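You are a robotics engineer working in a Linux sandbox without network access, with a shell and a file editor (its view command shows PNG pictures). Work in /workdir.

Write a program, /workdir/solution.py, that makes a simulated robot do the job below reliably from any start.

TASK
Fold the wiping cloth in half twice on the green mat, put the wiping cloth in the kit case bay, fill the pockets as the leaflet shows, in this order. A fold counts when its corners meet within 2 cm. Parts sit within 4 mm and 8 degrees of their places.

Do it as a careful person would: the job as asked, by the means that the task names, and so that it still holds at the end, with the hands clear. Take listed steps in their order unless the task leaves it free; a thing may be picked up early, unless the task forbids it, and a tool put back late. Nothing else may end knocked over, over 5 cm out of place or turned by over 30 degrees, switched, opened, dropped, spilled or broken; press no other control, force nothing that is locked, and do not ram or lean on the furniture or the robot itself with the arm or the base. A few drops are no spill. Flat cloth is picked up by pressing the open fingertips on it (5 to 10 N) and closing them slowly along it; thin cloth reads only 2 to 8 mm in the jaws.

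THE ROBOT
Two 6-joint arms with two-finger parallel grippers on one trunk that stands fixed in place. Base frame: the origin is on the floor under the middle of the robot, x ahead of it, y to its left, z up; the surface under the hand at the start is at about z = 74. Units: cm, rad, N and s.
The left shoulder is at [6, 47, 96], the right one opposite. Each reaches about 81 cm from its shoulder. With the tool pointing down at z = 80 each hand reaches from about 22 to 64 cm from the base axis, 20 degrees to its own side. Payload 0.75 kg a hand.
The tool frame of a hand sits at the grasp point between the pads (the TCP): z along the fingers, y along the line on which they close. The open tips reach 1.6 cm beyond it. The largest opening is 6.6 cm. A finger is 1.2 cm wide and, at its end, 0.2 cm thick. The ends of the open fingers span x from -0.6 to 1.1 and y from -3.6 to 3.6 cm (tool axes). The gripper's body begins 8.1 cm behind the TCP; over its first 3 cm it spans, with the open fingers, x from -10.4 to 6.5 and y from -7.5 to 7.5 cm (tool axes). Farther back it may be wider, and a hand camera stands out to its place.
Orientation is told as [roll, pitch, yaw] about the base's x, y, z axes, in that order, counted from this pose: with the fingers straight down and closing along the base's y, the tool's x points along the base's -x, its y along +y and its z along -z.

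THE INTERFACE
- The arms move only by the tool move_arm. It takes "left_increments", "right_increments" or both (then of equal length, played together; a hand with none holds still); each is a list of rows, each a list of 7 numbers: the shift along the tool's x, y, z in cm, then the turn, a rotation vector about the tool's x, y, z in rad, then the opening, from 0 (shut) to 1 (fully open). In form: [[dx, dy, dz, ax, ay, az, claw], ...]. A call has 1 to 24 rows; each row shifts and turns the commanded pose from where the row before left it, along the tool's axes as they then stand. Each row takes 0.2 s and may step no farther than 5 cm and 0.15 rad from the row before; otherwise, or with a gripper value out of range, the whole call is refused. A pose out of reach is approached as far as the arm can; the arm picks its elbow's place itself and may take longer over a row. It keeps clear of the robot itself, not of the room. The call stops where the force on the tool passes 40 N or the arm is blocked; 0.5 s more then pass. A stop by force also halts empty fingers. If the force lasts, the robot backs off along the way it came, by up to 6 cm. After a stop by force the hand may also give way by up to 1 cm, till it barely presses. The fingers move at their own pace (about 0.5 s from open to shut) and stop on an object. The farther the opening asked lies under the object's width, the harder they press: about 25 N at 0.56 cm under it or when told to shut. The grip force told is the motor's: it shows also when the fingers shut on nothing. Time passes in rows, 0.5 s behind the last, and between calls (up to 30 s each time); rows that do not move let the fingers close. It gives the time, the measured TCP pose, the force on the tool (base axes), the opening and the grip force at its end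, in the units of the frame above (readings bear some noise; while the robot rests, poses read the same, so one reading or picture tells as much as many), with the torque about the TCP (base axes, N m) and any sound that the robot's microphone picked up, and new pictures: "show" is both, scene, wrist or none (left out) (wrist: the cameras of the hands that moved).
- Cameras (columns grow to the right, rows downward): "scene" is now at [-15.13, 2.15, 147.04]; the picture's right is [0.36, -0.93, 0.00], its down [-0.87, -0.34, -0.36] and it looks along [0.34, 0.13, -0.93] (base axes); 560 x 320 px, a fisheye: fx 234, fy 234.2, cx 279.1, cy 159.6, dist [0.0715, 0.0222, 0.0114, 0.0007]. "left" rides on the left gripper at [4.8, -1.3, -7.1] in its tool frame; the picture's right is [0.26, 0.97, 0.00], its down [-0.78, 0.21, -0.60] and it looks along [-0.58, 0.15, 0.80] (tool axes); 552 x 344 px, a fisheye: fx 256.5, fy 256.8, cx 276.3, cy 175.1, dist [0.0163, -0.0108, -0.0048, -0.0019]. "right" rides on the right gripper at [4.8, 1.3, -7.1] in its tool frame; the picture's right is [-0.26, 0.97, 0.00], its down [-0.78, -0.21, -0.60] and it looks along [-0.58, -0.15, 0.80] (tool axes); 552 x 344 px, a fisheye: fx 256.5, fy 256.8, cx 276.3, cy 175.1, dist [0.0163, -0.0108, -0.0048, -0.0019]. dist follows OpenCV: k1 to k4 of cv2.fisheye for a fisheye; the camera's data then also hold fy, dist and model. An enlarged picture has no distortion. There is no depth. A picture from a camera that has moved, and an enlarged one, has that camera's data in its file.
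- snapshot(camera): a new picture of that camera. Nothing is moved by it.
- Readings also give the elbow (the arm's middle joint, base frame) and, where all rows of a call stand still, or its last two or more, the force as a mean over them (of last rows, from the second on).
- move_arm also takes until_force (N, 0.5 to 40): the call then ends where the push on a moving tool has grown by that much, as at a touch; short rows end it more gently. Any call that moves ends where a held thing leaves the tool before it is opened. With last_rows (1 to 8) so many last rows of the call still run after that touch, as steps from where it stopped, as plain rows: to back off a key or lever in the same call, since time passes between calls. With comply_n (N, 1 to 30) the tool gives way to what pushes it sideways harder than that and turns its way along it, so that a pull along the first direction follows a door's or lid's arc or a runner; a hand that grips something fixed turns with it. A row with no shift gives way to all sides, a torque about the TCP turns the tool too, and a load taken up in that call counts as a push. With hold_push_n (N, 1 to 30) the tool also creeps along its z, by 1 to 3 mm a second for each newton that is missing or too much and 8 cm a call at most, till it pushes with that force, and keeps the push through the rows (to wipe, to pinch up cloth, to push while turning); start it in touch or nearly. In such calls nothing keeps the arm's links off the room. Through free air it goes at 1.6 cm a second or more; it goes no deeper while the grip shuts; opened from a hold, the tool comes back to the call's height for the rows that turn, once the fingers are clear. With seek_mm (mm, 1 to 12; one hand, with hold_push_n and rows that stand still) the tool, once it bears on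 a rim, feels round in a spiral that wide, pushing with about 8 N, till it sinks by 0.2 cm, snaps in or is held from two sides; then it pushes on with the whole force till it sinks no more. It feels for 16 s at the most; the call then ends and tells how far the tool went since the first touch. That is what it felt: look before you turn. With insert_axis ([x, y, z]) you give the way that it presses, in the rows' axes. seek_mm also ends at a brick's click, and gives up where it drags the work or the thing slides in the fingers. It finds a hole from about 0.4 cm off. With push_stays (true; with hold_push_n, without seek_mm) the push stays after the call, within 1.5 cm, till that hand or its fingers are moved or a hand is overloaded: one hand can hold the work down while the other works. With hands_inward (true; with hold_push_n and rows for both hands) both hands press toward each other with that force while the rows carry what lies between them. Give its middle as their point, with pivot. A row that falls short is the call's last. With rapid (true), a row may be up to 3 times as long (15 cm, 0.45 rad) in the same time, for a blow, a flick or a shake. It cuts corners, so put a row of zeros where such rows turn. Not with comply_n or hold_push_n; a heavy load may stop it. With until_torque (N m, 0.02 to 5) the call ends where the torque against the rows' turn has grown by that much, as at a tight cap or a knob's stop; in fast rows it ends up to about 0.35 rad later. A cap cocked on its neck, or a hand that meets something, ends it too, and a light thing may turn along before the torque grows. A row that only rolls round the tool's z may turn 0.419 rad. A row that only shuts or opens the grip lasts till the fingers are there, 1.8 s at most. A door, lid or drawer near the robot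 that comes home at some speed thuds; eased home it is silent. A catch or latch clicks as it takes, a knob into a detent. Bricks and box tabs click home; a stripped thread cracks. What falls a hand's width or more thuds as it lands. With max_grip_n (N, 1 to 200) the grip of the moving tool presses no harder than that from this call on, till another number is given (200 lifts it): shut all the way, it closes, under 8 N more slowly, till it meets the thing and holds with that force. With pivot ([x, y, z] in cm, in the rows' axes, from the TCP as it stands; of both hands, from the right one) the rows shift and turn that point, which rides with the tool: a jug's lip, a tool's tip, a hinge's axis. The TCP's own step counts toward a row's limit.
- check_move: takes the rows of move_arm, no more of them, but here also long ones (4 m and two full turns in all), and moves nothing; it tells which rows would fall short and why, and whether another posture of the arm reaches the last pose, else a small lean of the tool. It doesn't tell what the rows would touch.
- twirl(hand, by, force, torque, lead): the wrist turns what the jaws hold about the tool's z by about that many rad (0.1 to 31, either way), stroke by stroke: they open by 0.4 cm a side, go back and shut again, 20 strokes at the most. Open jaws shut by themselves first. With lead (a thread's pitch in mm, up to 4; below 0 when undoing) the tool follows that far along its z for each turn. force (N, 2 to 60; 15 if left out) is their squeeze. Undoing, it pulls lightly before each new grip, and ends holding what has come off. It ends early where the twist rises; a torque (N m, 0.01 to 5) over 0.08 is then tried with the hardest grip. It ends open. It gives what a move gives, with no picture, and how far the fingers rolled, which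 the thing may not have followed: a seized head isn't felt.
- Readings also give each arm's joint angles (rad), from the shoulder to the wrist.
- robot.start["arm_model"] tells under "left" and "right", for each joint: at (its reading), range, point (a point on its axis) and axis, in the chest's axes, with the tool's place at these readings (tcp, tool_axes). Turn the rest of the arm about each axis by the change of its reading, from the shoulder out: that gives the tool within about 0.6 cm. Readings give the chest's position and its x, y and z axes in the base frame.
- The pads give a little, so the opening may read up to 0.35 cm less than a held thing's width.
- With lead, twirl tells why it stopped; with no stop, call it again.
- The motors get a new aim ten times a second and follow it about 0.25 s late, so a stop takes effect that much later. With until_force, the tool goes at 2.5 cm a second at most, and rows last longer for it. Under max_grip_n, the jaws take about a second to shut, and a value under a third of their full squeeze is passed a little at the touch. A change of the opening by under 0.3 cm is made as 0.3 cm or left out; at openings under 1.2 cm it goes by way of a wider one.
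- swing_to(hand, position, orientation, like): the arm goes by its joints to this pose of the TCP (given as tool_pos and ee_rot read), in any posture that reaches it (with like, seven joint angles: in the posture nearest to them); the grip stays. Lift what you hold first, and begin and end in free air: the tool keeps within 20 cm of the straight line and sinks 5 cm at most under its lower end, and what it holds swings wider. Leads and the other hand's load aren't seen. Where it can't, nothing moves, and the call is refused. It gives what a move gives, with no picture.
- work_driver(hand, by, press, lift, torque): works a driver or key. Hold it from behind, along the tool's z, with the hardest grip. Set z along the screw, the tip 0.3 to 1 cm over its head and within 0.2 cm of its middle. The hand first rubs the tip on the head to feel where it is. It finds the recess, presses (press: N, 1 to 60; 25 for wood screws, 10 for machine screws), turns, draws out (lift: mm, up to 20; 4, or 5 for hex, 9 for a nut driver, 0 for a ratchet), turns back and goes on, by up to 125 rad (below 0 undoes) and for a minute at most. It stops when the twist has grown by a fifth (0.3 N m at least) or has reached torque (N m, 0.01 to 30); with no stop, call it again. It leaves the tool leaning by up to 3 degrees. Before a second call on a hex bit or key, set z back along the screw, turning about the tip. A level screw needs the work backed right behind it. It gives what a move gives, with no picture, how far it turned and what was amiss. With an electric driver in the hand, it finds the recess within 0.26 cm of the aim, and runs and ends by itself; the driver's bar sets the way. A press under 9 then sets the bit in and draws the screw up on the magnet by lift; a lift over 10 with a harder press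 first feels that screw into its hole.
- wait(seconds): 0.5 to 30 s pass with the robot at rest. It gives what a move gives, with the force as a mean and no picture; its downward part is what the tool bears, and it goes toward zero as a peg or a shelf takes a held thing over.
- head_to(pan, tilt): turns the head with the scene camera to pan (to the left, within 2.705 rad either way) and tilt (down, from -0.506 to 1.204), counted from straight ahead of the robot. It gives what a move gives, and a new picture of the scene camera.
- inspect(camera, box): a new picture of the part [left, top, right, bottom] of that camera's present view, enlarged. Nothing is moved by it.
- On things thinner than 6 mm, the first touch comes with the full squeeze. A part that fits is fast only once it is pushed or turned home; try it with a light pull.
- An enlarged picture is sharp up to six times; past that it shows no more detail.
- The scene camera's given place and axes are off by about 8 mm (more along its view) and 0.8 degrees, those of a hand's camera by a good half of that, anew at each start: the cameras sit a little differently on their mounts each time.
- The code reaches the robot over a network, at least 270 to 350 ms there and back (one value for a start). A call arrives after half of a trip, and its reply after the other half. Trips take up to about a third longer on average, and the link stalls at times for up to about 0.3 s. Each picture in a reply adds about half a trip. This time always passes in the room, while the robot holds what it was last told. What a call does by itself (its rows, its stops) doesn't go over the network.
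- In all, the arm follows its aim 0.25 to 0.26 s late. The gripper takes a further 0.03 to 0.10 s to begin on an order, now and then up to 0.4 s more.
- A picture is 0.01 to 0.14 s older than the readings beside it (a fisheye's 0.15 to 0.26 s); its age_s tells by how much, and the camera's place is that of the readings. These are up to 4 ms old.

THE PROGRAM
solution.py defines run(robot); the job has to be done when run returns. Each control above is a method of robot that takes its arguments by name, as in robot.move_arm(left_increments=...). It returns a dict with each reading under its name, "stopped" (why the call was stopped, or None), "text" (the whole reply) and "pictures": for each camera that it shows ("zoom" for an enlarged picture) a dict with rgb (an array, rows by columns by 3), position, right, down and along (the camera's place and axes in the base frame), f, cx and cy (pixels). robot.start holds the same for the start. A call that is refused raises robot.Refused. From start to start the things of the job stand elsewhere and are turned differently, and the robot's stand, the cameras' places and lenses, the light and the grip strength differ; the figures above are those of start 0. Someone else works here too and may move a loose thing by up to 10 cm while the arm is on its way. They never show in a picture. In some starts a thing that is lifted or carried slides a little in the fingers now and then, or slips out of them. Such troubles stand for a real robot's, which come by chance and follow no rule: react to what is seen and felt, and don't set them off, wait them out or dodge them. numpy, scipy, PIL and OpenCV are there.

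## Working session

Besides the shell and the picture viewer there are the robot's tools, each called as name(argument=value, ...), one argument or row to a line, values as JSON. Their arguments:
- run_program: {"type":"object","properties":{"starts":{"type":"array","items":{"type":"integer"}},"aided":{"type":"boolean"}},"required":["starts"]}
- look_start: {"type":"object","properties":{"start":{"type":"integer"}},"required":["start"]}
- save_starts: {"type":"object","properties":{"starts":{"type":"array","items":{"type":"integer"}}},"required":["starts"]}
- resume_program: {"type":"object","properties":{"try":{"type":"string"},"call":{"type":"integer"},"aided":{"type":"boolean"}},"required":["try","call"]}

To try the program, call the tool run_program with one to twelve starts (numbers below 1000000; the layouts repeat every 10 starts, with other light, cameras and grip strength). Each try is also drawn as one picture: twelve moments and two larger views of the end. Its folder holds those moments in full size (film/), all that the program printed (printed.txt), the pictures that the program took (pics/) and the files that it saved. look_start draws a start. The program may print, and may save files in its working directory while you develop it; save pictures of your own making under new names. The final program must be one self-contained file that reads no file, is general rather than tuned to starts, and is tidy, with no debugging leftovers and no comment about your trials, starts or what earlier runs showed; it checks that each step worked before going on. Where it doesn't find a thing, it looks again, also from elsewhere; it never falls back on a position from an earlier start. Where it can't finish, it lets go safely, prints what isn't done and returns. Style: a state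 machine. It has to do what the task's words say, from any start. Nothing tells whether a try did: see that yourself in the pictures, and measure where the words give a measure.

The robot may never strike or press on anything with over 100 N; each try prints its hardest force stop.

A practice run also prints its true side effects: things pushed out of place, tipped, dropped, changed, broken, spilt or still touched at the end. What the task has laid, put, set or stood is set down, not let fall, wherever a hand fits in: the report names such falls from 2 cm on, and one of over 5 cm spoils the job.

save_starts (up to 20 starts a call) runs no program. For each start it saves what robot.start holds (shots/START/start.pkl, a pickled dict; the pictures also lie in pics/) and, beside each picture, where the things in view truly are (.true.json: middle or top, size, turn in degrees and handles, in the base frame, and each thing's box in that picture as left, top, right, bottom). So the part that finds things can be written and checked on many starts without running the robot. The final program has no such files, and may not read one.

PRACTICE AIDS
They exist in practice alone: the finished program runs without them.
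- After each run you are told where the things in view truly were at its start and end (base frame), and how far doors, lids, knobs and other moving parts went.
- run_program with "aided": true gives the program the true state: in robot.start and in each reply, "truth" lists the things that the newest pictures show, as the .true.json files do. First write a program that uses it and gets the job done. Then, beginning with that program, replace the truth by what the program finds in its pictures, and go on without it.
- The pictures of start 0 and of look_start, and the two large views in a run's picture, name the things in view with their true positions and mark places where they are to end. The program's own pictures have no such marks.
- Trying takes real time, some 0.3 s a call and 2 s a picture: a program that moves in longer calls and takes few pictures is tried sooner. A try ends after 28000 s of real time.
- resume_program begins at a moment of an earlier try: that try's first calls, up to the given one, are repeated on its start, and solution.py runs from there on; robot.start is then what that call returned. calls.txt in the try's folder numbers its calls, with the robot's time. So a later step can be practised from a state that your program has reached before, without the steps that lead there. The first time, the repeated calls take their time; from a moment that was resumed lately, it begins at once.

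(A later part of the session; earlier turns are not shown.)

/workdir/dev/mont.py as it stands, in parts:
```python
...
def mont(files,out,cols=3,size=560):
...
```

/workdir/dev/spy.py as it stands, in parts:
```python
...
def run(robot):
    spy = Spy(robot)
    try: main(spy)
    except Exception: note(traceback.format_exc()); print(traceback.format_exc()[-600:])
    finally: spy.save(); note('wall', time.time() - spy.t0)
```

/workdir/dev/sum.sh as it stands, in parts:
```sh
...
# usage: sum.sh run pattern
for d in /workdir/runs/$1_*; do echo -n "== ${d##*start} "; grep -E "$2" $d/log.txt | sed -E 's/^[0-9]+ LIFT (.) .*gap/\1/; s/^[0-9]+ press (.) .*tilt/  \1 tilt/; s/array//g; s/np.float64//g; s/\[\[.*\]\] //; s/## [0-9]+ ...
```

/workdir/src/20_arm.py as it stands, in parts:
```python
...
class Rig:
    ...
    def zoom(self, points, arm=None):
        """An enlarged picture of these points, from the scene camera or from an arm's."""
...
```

```bash
cd /workdir; for d in runs/014_*; do echo "== $d"; grep -E "VAR|## .*(fold|bay|laid|half)|!!|LIFT|depth|MISS|err|edges" $d/log.txt | sed -E 's/^[0-9]+ LIFT (.) .*gap/   LIFT \1/; s/array//g; s/np.float64//g; s/ +/ /g' | cut -c1-170; done
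```

```text
== runs/014_start600
VAR 4.8 0.3
 depth [3.58 3.75]
 LIFT l 0.27 4.6
 LIFT r 0.24 24.2
## 36 half1 [[63.0, 9.2, 86.5], [41.2, -12.5, 86.7], [25.7, 0.0, 74.1], [47.8, 23.5, 74.1]] 0.73 88.1 [23.6 24.3 30.8 32.3 38.7 40.4]
 err [([0.23, 0.05, 0.64]), ([ 0.02, -0.07, -0.01])]
## 40 laid1 [[50.3, 20.7, 76.1], [28.9, -2.2, 75.3], [25.2, 0.4, 74.1], [48.3, 23.1, 74.1]] 0.54 77.4 [ 3.7 4.7 31.4 31.9 32.3 32.4]
## 44 fold1 [[48.6, 22.0, 74.4], [27.7, -1.2, 74.3], [25.2, 0.4, 74.1], [48.3, 23.1, 74.1]] 0.54 75.8 [ 1.2 3. 31.2 31.8 31.9 32.4]
MISS1 [[1.6, 15.6], [2.3, -15.6], [-0.6, -16.2], [0.6, 16.2]]
edges -1.4000000000000092 14.799999999999933 -0.7500000000000115
 depth [3.54 3.72]
 LIFT l 0.41 33.2
 LIFT r 0.31 6.4
## 59 half2 [[28.9, 7.9, 74.1], [47.2, 9.4, 87.1], [46.9, 9.3, 85.4], [27.0, 6.9, 74.1]] 0.32 89.6 [ 1.7 2.1 21.3 22.5 23. 24.2]
 err [([ 0.04, -0.05, 0.05]), ([-0.02, 0.13, 0.41])]
## 65 laid2 [[25.4, 5.8, 74.1], [30.4, 10.2, 75.2], [32.1, 10.5, 74.4], [24.2, 4.4, 74.1]] 0.26 77.9 [ 1.8 1.9 6.8 8.2 8.6 10. ]
## 69 fold2 [[24.0, 5.0, 74.1], [27.1, 10.0, 75.3], [29.0, 11.1, 75.3], [23.0, 3.5, 74.1]] 0.28 77.2 [1.8 2.2 6. 7.8 8. 9.8]
MISS2 [[-4.3, 3.4], [-0.3, 7.7], [1.8, 8.4], [-5.6, 2.1]]
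VAR3 0
 depth 4.01
 LIFT r 0.19 9.1
## 82 laid3 [[55.7, -38.4, 74.5], [54.6, -15.0, 74.5], [51.8, -37.7, 75.3], [43.0, -23.3, 76.8]] 0.32 81.5 [ 4. 14.4 16.9 19.9 22.9 23.4]
## 86 bay [[55.5, -38.4, 74.5], [54.2, -15.0, 74.5], [52.5, -39.1, 75.4], [42.7, -23.4, 74.5]] 0.33 81.5 [ 3.2 14.2 18.5 19.7 23.4 24.2]
== runs/014_start614
VAR 4.3 0
 depth [3.24 3.91]
 LIFT l 0.21 9.8
 LIFT r 0.27 7.1
## 36 half1 [[58.7, 9.5, 88.7], [37.6, -12.2, 86.4], [22.2, 1.0, 74.2], [45.5, 23.2, 74.1]] 0.69 88.7 [23.7 24. 30.4 32.2 38.3 40.2]
 err [([-0.01, -0.08, 0.13]), ([-0.01, 0.13, -0.18])]
## 40 laid1 [[47.3, 20.6, 76.2], [25.4, -1.1, 75.3], [21.2, 2.0, 74.2], [46.2, 22.3, 74.1]] 0.54 76.6 [ 2.9 5.3 30.8 31.3 32.1 32.2]
## 44 fold1 [[46.0, 21.5, 75.2], [23.9, 0.1, 74.3], [21.2, 2.0, 74.2], [46.2, 22.3, 74.1]] 0.55 75.8 [ 1.4 3.3 30.8 31.5 31.6 32.2]
MISS1 [[1.6, 15.3], [1.8, -15.5], [-1.4, -16.1], [1.1, 16.0]]
edges -1.7000000000000082 14.849999999999934 -0.35000000000001297
 !! 48 move_arm None ["left hand out of reach, approached as far as the arm can: row 2 (row 2: the arm would meet the robot's body; short by 1.4 cm and 0.0 rad)"]
 !! 49 move_arm None ["left hand out of reach, approached as far as the arm can: row 1 (row 1: the arm would meet the robot's body; short by 0.3 cm and 0.0 rad)"]
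 !! 50 move_arm None ["left hand out of reach, approached as far as the arm can: row 1 (row 1: the arm would meet the robot's body; short by 0.4 cm and 0.0 rad)"]
 depth [3.32 4.51]
 LIFT l 0.0 23.4
 LIFT r 0.27 29.8
== runs/014_start625
VAR 4.3 0.3
 depth [3.31 3.53]
 LIFT l 0.2 6.5
 LIFT r 0.23 33.0
## 36 half1 [[62.0, 5.1, 87.8], [40.8, -17.5, 86.7], [25.1, -1.5, 74.2], [50.1, 18.9, 74.1]] 0.73 88.1 [22.8 25.7 31. 32.3 39.6 39.9]
 err [([0.05, 0.04, 0.41]), ([ 0. , -0.09, 0.03])]
## 40 laid1 [[51.2, 16.3, 76.7], [27.3, -3.9, 75.3], [24.2, -0.5, 74.2], [50.7, 18.1, 74.1]] 0.54 76.8 [ 3.2 4.7 31.3 31.9 32.1 32.4]
## 44 fold1 [[50.0, 17.4, 75.0], [26.3, -2.7, 74.5], [24.2, -0.5, 74.2], [50.7, 18.1, 74.1]] 0.54 76.0 [ 1.3 3.1 31.1 31.4 32.1 32.4]
MISS1 [[1.1, 15.1], [1.7, -16.0], [-1.3, -16.2], [1.0, 16.1]]
edges -1.20000000000001 15.09999999999993 -0.4500000000000126
 depth [2.73 3.83]
 LIFT l 0.35 4.1
 LIFT r 0.2 32.5
## 59 half2 [[29.3, 9.2, 74.3], [47.4, 6.8, 88.7], [47.6, 8.4, 88.3], [30.1, 4.6, 74.1]] 0.31 90.1 [ 1.7 4.7 22.7 22.9 23.1 23.3]
 err [([0. , 0.03, 0.04]), ([0.08, 0.1 , 0.5 ])]
## 65 laid2 [[25.8, 8.9, 74.1], [31.7, 7.9, 76.8], [32.2, 9.4, 76.5], [28.1, 3.8, 74.2]] 0.25 79.5 [1.6 5.6 6. 6.6 6.9 7.3]
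## 69 fold2 [[23.6, 8.5, 74.1], [28.7, 8.9, 74.8], [29.2, 10.3, 74.8], [26.6, 4.0, 74.2]] 0.26 78.2 [1.5 5.2 5.4 5.4 5.9 6.8]
MISS2 [[-5.9, 7.3], [-0.8, 7.3], [-0.2, 8.6], [-3.3, 2.6]]
VAR3 0
 depth 4.12
 LIFT r 0.06 33.2
## 82 laid3 [[36.7, -26.1, 77.1], [46.1, -29.8, 74.5], [48.9, -29.7, 74.9], [46.4, -36.8, 74.5]] 0.17 81.8 [ 2.8 7. 7.5 10.4 12.9 14.7]
## 86 bay [[35.6, -25.8, 74.9], [45.3, -29.1, 74.5], [48.2, -29.0, 74.8], [45.5, -36.3, 74.5]] 0.18 81.7 [ 2.9 7.2 7.8 10.3 13. 14.4]
== runs/014_start637
VAR 4.8 0
 depth [3.81 3.91]
 LIFT l 0.25 17.7
 LIFT r 0.28 8.0
## 36 half1 [[59.5, 8.7, 86.3], [37.3, -12.5, 85.5], [23.0, 1.7, 74.1], [45.0, 24.5, 74.1]] 0.72 87.5 [23.2 24.7 30.7 31.7 39.1 39.5]
 err [([ 0.1 , -0.02, 0.17]), ([-0.01, 0.16, 0.05])]
## 40 laid1 [[48.0, 21.6, 75.7], [26.4, -0.3, 75.5], [22.9, 1.9, 74.1], [45.2, 24.5, 74.1]] 0.52 77.1 [ 4.3 4.4 30.8 31.2 31.7 31.9]
## 44 fold1 [[47.1, 22.8, 74.4], [24.7, 0.7, 74.4], [22.9, 1.9, 74.1], [45.2, 24.6, 74.1]] 0.53 75.9 [ 2.2 2.6 31.5 31.5 31.8 32. ]
MISS1 [[2.7, 16.1], [1.9, -15.4], [-0.2, -15.8], [0.1, 16.1]]
edges -1.5500000000000087 13.899999999999935 -1.5500000000000087
 !! 48 move_arm None ["left hand out of reach, approached as far as the arm can: row 2 (row 2: the arm would meet the robot's body; short by 1.3 cm and 0.0 rad)"]
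 !! 49 move_arm None ["left hand out of reach, approached as far as the arm can: row 1 (row 1: the arm would meet the robot's body; short by 0.5 cm and 0.0 rad)"]
 !! 50 move_arm None ["left hand out of reach, approached as far as the arm can: row 1 (row 1: the arm would meet the robot's body; short by 0.4 cm and 0.0 rad)"]
 depth [4.08 5.15]
 LIFT l 0.0 23.5
 LIFT r 0.25 23.4
== runs/014_start704
VAR 4.8 0.3
 depth [3.69 3.87]
 LIFT l 0.27 7.4
 LIFT r 0.27 4.8
## 36 half1 [[59.1, 9.3, 87.7], [37.5, -12.5, 86.1], [21.4, 2.9, 74.2], [47.0, 21.6, 74.1]] 0.71 89.1 [22. 25.3 30.7 31.7 37.4 40.6]
 err [([0.04, 0.15, 0.4 ]), ([-0.02, 0.1 , 0.04])]
## 40 laid1 [[49.2, 18.5, 75.8], [24.1, 0.0, 75.5], [19.6, 5.3, 74.2], [48.3, 19.1, 74.1]] 0.53 77.2 [ 2. 7.1 30.9 31.2 31.8 32.4]
 !! 41 move_arm None ["right hand out of reach, approached as far as the arm can: row 1 (row 1: the arm would meet the robot's body; short by 0.7 cm and 0.0 rad)"]
 !! 42 move_arm None ["right hand out of reach, approached as far as the arm can: row 1 (row 1: the arm would meet the robot's body; short by 0.9 cm and 0.0 rad)"]
## 44 fold1 [[48.4, 19.5, 75.0], [22.5, 1.4, 74.5], [19.6, 5.1, 74.2], [48.2, 19.3, 74.1]] 0.54 76.1 [ 0.9 4.7 31.3 31.6 31.9 32.2]
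MISS1 [[2.5, 15.7], [1.9, -15.8], [-2.8, -16.0], [2.6, 15.5]]
edges -2.850000000000004 14.499999999999936 0.5499999999999838
 !! 49 move_arm None ["left hand out of reach, approached as far as the arm can: row 1 (row 1: the arm would meet the robot's body; short by 0.3 cm and 0.0 rad)"]
 !! 50 move_arm None ["left hand out of reach, approached as far as the arm can: row 1 (row 1: the arm would meet the robot's body; short by 0.4 cm and 0.0 rad)"]
 depth [2.98 4.89]
 LIFT l 0.0 22.7
 LIFT r 0.48 32.4
== runs/014_start715
VAR 4.3 0
 depth [3.43 3.49]
 LIFT l 0.19 33.0
 LIFT r 0.27 4.7
## 36 half1 [[62.0, 4.8, 87.8], [41.3, -16.5, 86.4], [25.3, -2.9, 74.2], [49.4, 18.6, 74.1]] 0.71 87.8 [23.2 24.3 29.7 32.3 38.1 39.9]
 err [([ 0.04, -0.02, -0.01]), ([ 0.05, -0.01, 0.06])]
## 40 laid1 [[50.6, 15.7, 76.2], [28.3, -4.4, 75.4], [24.3, -1.9, 74.2], [50.1, 17.7, 74.1]] 0.55 76.5 [ 2.9 4.9 30. 31.1 31.7 32.4]
## 44 fold1 [[49.4, 16.7, 74.8], [27.0, -3.7, 74.3], [24.3, -1.9, 74.2], [50.1, 17.7, 74.1]] 0.55 75.8 [ 1.4 3.2 30.3 31.2 31.5 32.4]
MISS1 [[1.4, 14.9], [1.7, -15.4], [-1.4, -16.2], [1.1, 16.1]]
edges -1.20000000000001 15.649999999999931 -0.7500000000000115
 depth [3.04 4.11]
 LIFT l 0.27 7.2
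 LIFT r 0.23 33.1
## 59 half2 [[29.1, 6.0, 74.1], [47.4, 6.1, 87.9], [47.7, 9.0, 87.2], [28.2, 2.8, 74.1]] 0.35 89.8 [ 3. 3.3 22.9 22.9 23.9 24.3]
 err [([0.07, 0.08, 0.04]), ([0.03, 0.29, 0.69])]
## 65 laid2 [[28.6, 6.0, 74.1], [31.7, 3.4, 76.2], [31.1, 5.5, 77.1], [28.2, 2.8, 74.1]] 0.28 78.4 [2.4 3.2 3.9 4.1 4.6 5. ]
## 69 fold2 [[25.7, 5.7, 74.1], [27.0, 3.2, 74.7], [27.1, 7.0, 74.5], [26.0, 2.6, 74.1]] 0.28 77.2 [1.3 2. 2.9 3.1 3.8 4.6]
MISS2 [[-2.8, 7.9], [-1.7, 5.3], [-1.3, 9.1], [-2.8, 4.8]]
VAR3 1
 depth 4.66
 LIFT r 0.34 7.5
## 82 laid3 [[42.7, -33.6, 75.2], [40.5, -37.9, 76.6], [37.3, -38.2, 75.1], [39.5, -36.8, 74.7]] 0.25 79.1 [2.4 2.6 3.5 4.6 5. 7.1]
## 86 bay [[42.7, -33.6, 75.2], [40.5, -37.9, 76.7], [37.3, -38.2, 75.1], [39.5, -36.8, 74.7]] 0.25 77.8 [2.5 2.6 3.6 4.6 5.1 7.1]
== runs/014_start723
VAR 4.3 0.3
 !! 26 move_arm None ["right hand out of reach, approached as far as the arm can: row 3 (row 3: the arm would meet the robot's body; short by 0.4 cm and 0.0 rad)"]
 !! 27 move_arm None ["right hand out of reach, approached as far as the arm can: row 2 (row 2: the arm would meet the robot's body; short by 0.4 cm and 0.0 rad)"]
 depth [3.01 3.77]
 LIFT l 0.28 3.9
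 LIFT r 0.0 24.9
== runs/014_start731
VAR 4.8 0
 depth [3.78 3.86]
 LIFT l 0.24 26.3
 LIFT r 0.27 6.0
## 36 half1 [[63.3, 4.4, 86.5], [41.1, -17.1, 86.2], [25.5, -1.1, 74.1], [50.1, 19.8, 74.1]] 0.76 87.7 [23.8 25.4 30.9 32.3 39.9 40.2]
 err [([-0. , 0.09, 0.2 ]), ([ 0.1 , 0.03, -0.02])]
## 40 laid1 [[52.6, 16.5, 75.6], [28.5, -3.7, 75.0], [25.1, -0.7, 74.1], [50.5, 19.3, 74.1]] 0.54 77.0 [ 3.8 4.6 31.5 31.8 32.3 32.5]
## 44 fold1 [[51.0, 17.9, 74.3], [27.5, -2.8, 74.2], [25.1, -0.7, 74.1], [50.5, 19.3, 74.1]] 0.55 75.8 [ 1.5 3.2 31.3 31.9 31.9 32.3]
MISS1 [[2.0, 15.6], [2.6, -15.7], [-0.6, -16.2], [0.6, 16.1]]
edges -1.6000000000000085 14.699999999999932 -0.6000000000000121
 depth [3.6 4.63]
 LIFT l 0.65 13.4
 LIFT r 0.27 26.0
## 59 half2 [[28.4, 8.5, 74.3], [47.1, 7.3, 87.2], [45.8, 8.2, 86.6], [29.2, 6.8, 74.1]] 0.31 89.7 [ 1.7 1.9 20.8 21.3 22.2 22.7]
 err [([ 0.13, -0.06, 0. ]), ([0.06, 0.14, 0.44])]
## 65 laid2 [[24.6, 7.2, 74.4], [31.8, 9.0, 75.9], [30.6, 10.0, 75.1], [26.6, 5.7, 74.1]] 0.26 78.5 [1.8 2.5 6. 6.4 6.7 7.6]
## 69 fold2 [[22.9, 8.0, 74.5], [28.6, 9.5, 74.3], [28.4, 11.0, 74.1], [24.7, 6.3, 74.1]] 0.27 78.1 [1.5 2.5 5. 5.9 6. 6.3]
MISS2 [[-5.8, 7.0], [0.1, 7.7], [0.1, 9.3], [-4.2, 5.1]]
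VAR3 1
 depth 4.70
 LIFT r 0.31 25.8
## 81 laid3 [[39.1, -31.0, 74.5], [39.5, -25.9, 75.6], [40.6, -24.3, 74.5], [37.0, -26.3, 74.6]] 0.24 79.6 [2.2 2.7 4.1 5.1 5.2 6.9]
## 85 bay [[39.1, -31.1, 74.5], [39.6, -25.7, 75.5], [40.5, -24.0, 74.6], [37.0, -26.3, 74.6]] 0.26 78.5 [2.1 2.8 4.2 5.2 5.5 7.2]
```

```bash
cd /workdir; ls runs/014_start600/pics; cat dev/mont.py
```

```text
000_left.json
000_left.png
000_right.json
000_right.png
000_scene.json
000_scene.png
002_scene.json
002_scene.png
003_zoom.json
003_zoom.png
005_left.json
005_left.png
007_right.json
007_right.png
009_left.json
009_left.png
010_right.json
010_right.png
013_left.json
013_left.png
014_right.json
014_right.png
017_left.json
017_left.png
018_right.json
018_right.png
020_left.json
020_left.png
021_right.json
021_right.png
024_left.json
024_left.png
025_right.json
025_right.png
028_zoom.json
028_zoom.png
041_zoom.json
041_zoom.png
045_zoom.json
045_zoom.png
050_zoom.json
050_zoom.png
056_zoom.json
056_zoom.png
057_zoom.json
057_zoom.png
058_zoom.json
058_zoom.png
071_zoom.json
071_zoom.png
075_zoom.json
075_zoom.png
076_zoom.json
076_zoom.png
077_zoom.json
077_zoom.png
082_zoom.json
082_zoom.png
087_zoom.json
087_zoom.png
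097_zoom.json
097_zoom.png
104_zoom.json
104_zoom.png
108_zoom.json
108_zoom.png
import sys, cv2, numpy as np, os
def mont(files,out,cols=3,size=560):
    ims=[]
    for f in files:
        im=cv2.imread(f); s=size/max(im.shape[:2]); im=cv2.resize(im,None,fx=s,fy=s,interpolation=cv2.INTER_AREA if s<1 else cv2.INTER_CUBIC)
        cv2.putText(im,'/'.join(f.split('/')[-3:]).replace('/pics',''),(4,16),0,0.5,(0,0,255),1,cv2.LINE_AA)
        ims.append(im)
    h=max(i.shape[0] for i in ims); w=max(i.shape[1] for i in ims)
    rows=(len(ims)+cols-1)//cols
    can=np.zeros((rows*h,cols*w,3),np.uint8)
    for k,i in enumerate(ims): can[k//cols*h:k//cols*h+i.shape[0],k%cols*w:k%cols*w+i.shape[1]]=i
    cv2.imwrite(out,can)
if __name__=='__main__':
    mont(sys.argv[4:],sys.argv[1],int(sys.argv[2]),int(sys.argv[3]))
```

```bash
cd /workdir; p=runs/014_start600/pics; python3 dev/mont.py view/a.png 4 460 $p/041_zoom.png $p/045_zoom.png $p/050_zoom.png $p/056_zoom.png $p/071_zoom.png $p/075_zoom.png $p/082_zoom.png $p/087_zoom.png
```

```text
(no output)
```

View /workdir/view/a.png

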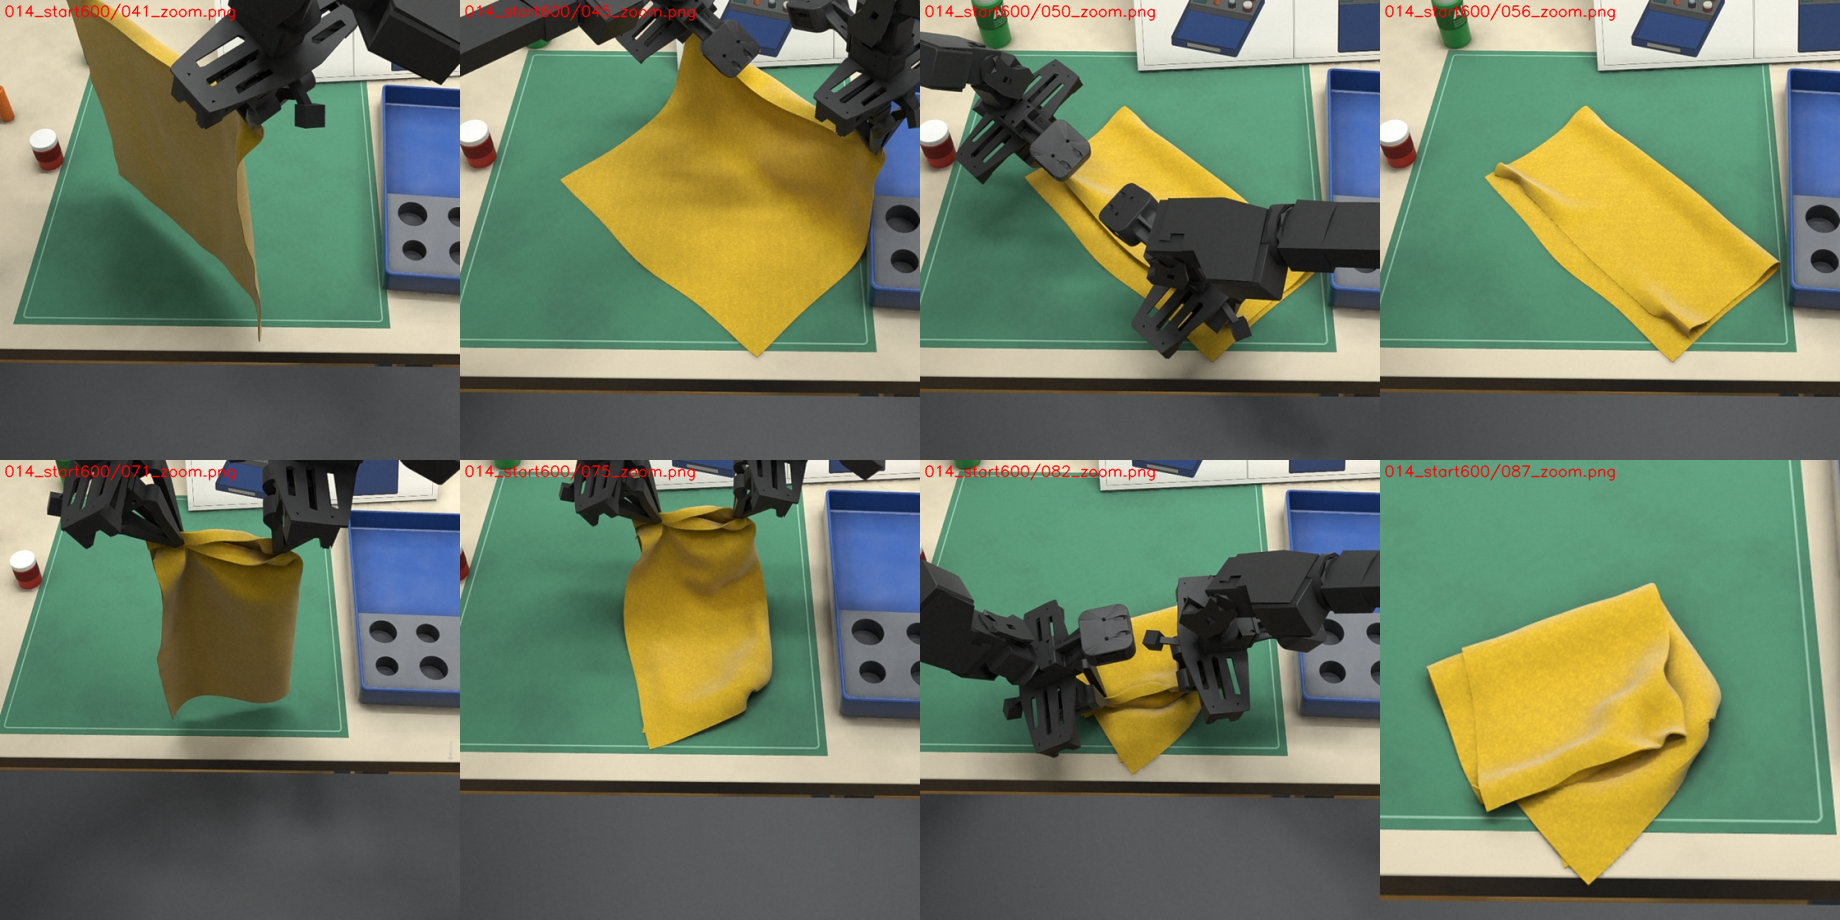

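```bash
cd /workdir; ls runs | cut -c1-3 | uniq -c; for r in 008 009 010 011 012 013; do d=$(ls -d runs/${r}_* | head -1); echo $d; grep -E "VAR|##" $d/log.txt | cut -c1-30 | tr '\n' ';'; echo; done; which gcc g++ cc clang; python3 -c "import mujoco" ; python3 -c "import numba"
```

```text
      1 002
      3 003
      3 004
      6 005
      6 006
     12 007
      9 008
      8 009
      8 010
      8 011
      8 012
     12 013
      8 014
runs/008_start300
## 23 start [[30.6, 25.3, 74.1;VAR 2.7 7 0.008;
runs/009_start400

runs/010_start601
## 23 start [[30.6, 15.3, 74.1;## 31 lifted1 [[32.0, 15.8, 74;## 34 hang1 [[62.1, -8.0, 81.1;## 37 laid1 [[60.4, -2.9, 74.1;## 43 fold1 [[59.6, -2.9, 74.1;VAR2 4.3 5;## 51 lifted2 [[59.3, 0.4, 74.;## 54 hang2 [[55.6, 10.5, 74.1;## 57 laid2 [[52.8, 10.2, 74.1;## 62 fold2 [[52.0, 9.7, 74.1];VAR3 0 6.6;## 70 lifted3 [[50.5, 7.9, 74.;## 74 hang3 [[39.7, -42.5, 74.;## 76 laid3 [[40.5, -42.5, 74.;## 80 bay [[40.6, -42.5, 74.5];
runs/011_start101
VAR 5 0;## 23 start [[30.6, 15.3, 74.1;## 34 lifted1 [[31.9, 14.8, 74;## 37 hang1 [[57.7, 0.5, 82.0];## 39 laid1 [[58.2, 0.6, 80.4];## 44 fold1 [[60.0, 1.2, 74.7];## 63 lifted2 [[59.1, 0.1, 74.;## 66 hang2 [[56.7, 3.0, 84.3];## 69 laid2 [[48.6, 2.8, 74.4];## 74 fold2 [[47.3, 4.0, 74.5];
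runs/012_start262
## 23 start [[28.0, 17.2, 74.1;## 31 lifted1 [[29.9, 18.2, 74;## 34 hang1 [[46.0, 20.7, 78.2;## 40 fold1 [[53.0, 16.7, 74.3;VAR 4.5 0.5;## 49 up2 [[43.6, 7.1, 82.3], ;## 52 laid2 [[35.2, -5.2, 75.7;## 56 fold2 [[34.1, 1.6, 74.8];VAR3 2;## 65 hang3 [[34.3, 1.5, 74.9];## 67 over [[34.3, 1.5, 74.9],;## 69 laid3 [[34.3, 1.5, 74.9];## 73 bay [[34.3, 1.5, 74.9], ;
runs/013_start501
## 23 start [[30.6, 15.3, 74.1;## 31 lifted1 [[32.4, 16.2, 74;## 34 hang1 [[53.0, 19.9, 79.5;## 40 fold1 [[53.9, 16.5, 74.1;VAR 0.15 0;## 56 lifted2 [[49.0, 15.1, 74;## 59 hang2 [[49.6, 5.3, 84.6];## 62 laid2 [[41.2, 5.6, 74.1];## 66 fold2 [[41.4, 5.8, 74.1];## 76 hang3 [[40.2, 6.7, 74.1];## 79 laid3 [[38.5, -17.4, 74.;## 83 bay [[38.6, -16.9, 75.1];which: no gcc in (/usr/local/sbin:/usr/local/bin:/usr/sbin:/usr/bin:/sbin:/bin)
which: no g++ in (/usr/local/sbin:/usr/local/bin:/usr/sbin:/usr/bin:/sbin:/bin)
which: no cc in (/usr/local/sbin:/usr/local/bin:/usr/sbin:/usr/bin:/sbin:/bin)
which: no clang in (/usr/local/sbin:/usr/local/bin:/usr/sbin:/usr/bin:/sbin:/bin)
Traceback (most recent call last):
  File "<string>", line 1, in <module>
    import numba
ModuleNotFoundError: No module named 'numba'
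```

```bash
cd /workdir; python3 - <<'E'
import glob,subprocess
fs=[]
for d in sorted(glob.glob('runs/012_*'))[:4]:
    z=sorted(glob.glob(d+'/pics/*zoom.png'))
    print(d,len(z),[l[:22] for l in open(d+'/log.txt') if l.startswith('VAR')])
    fs+=z[4:9]
subprocess.run(['python3','dev/mont.py','view/a.png','5','380']+fs)
E
```

```text
runs/012_start262 14 ['VAR 4.5 0.5\n', 'VAR3 2\n']
runs/012_start278 14 ['VAR 5.5 0\n', 'VAR3 2\n']
runs/012_start301 14 ['VAR 4.5 0\n', 'VAR3 0\n']
runs/012_start313 14 ['VAR 5.5 0.5\n', 'VAR3 0\n']
```

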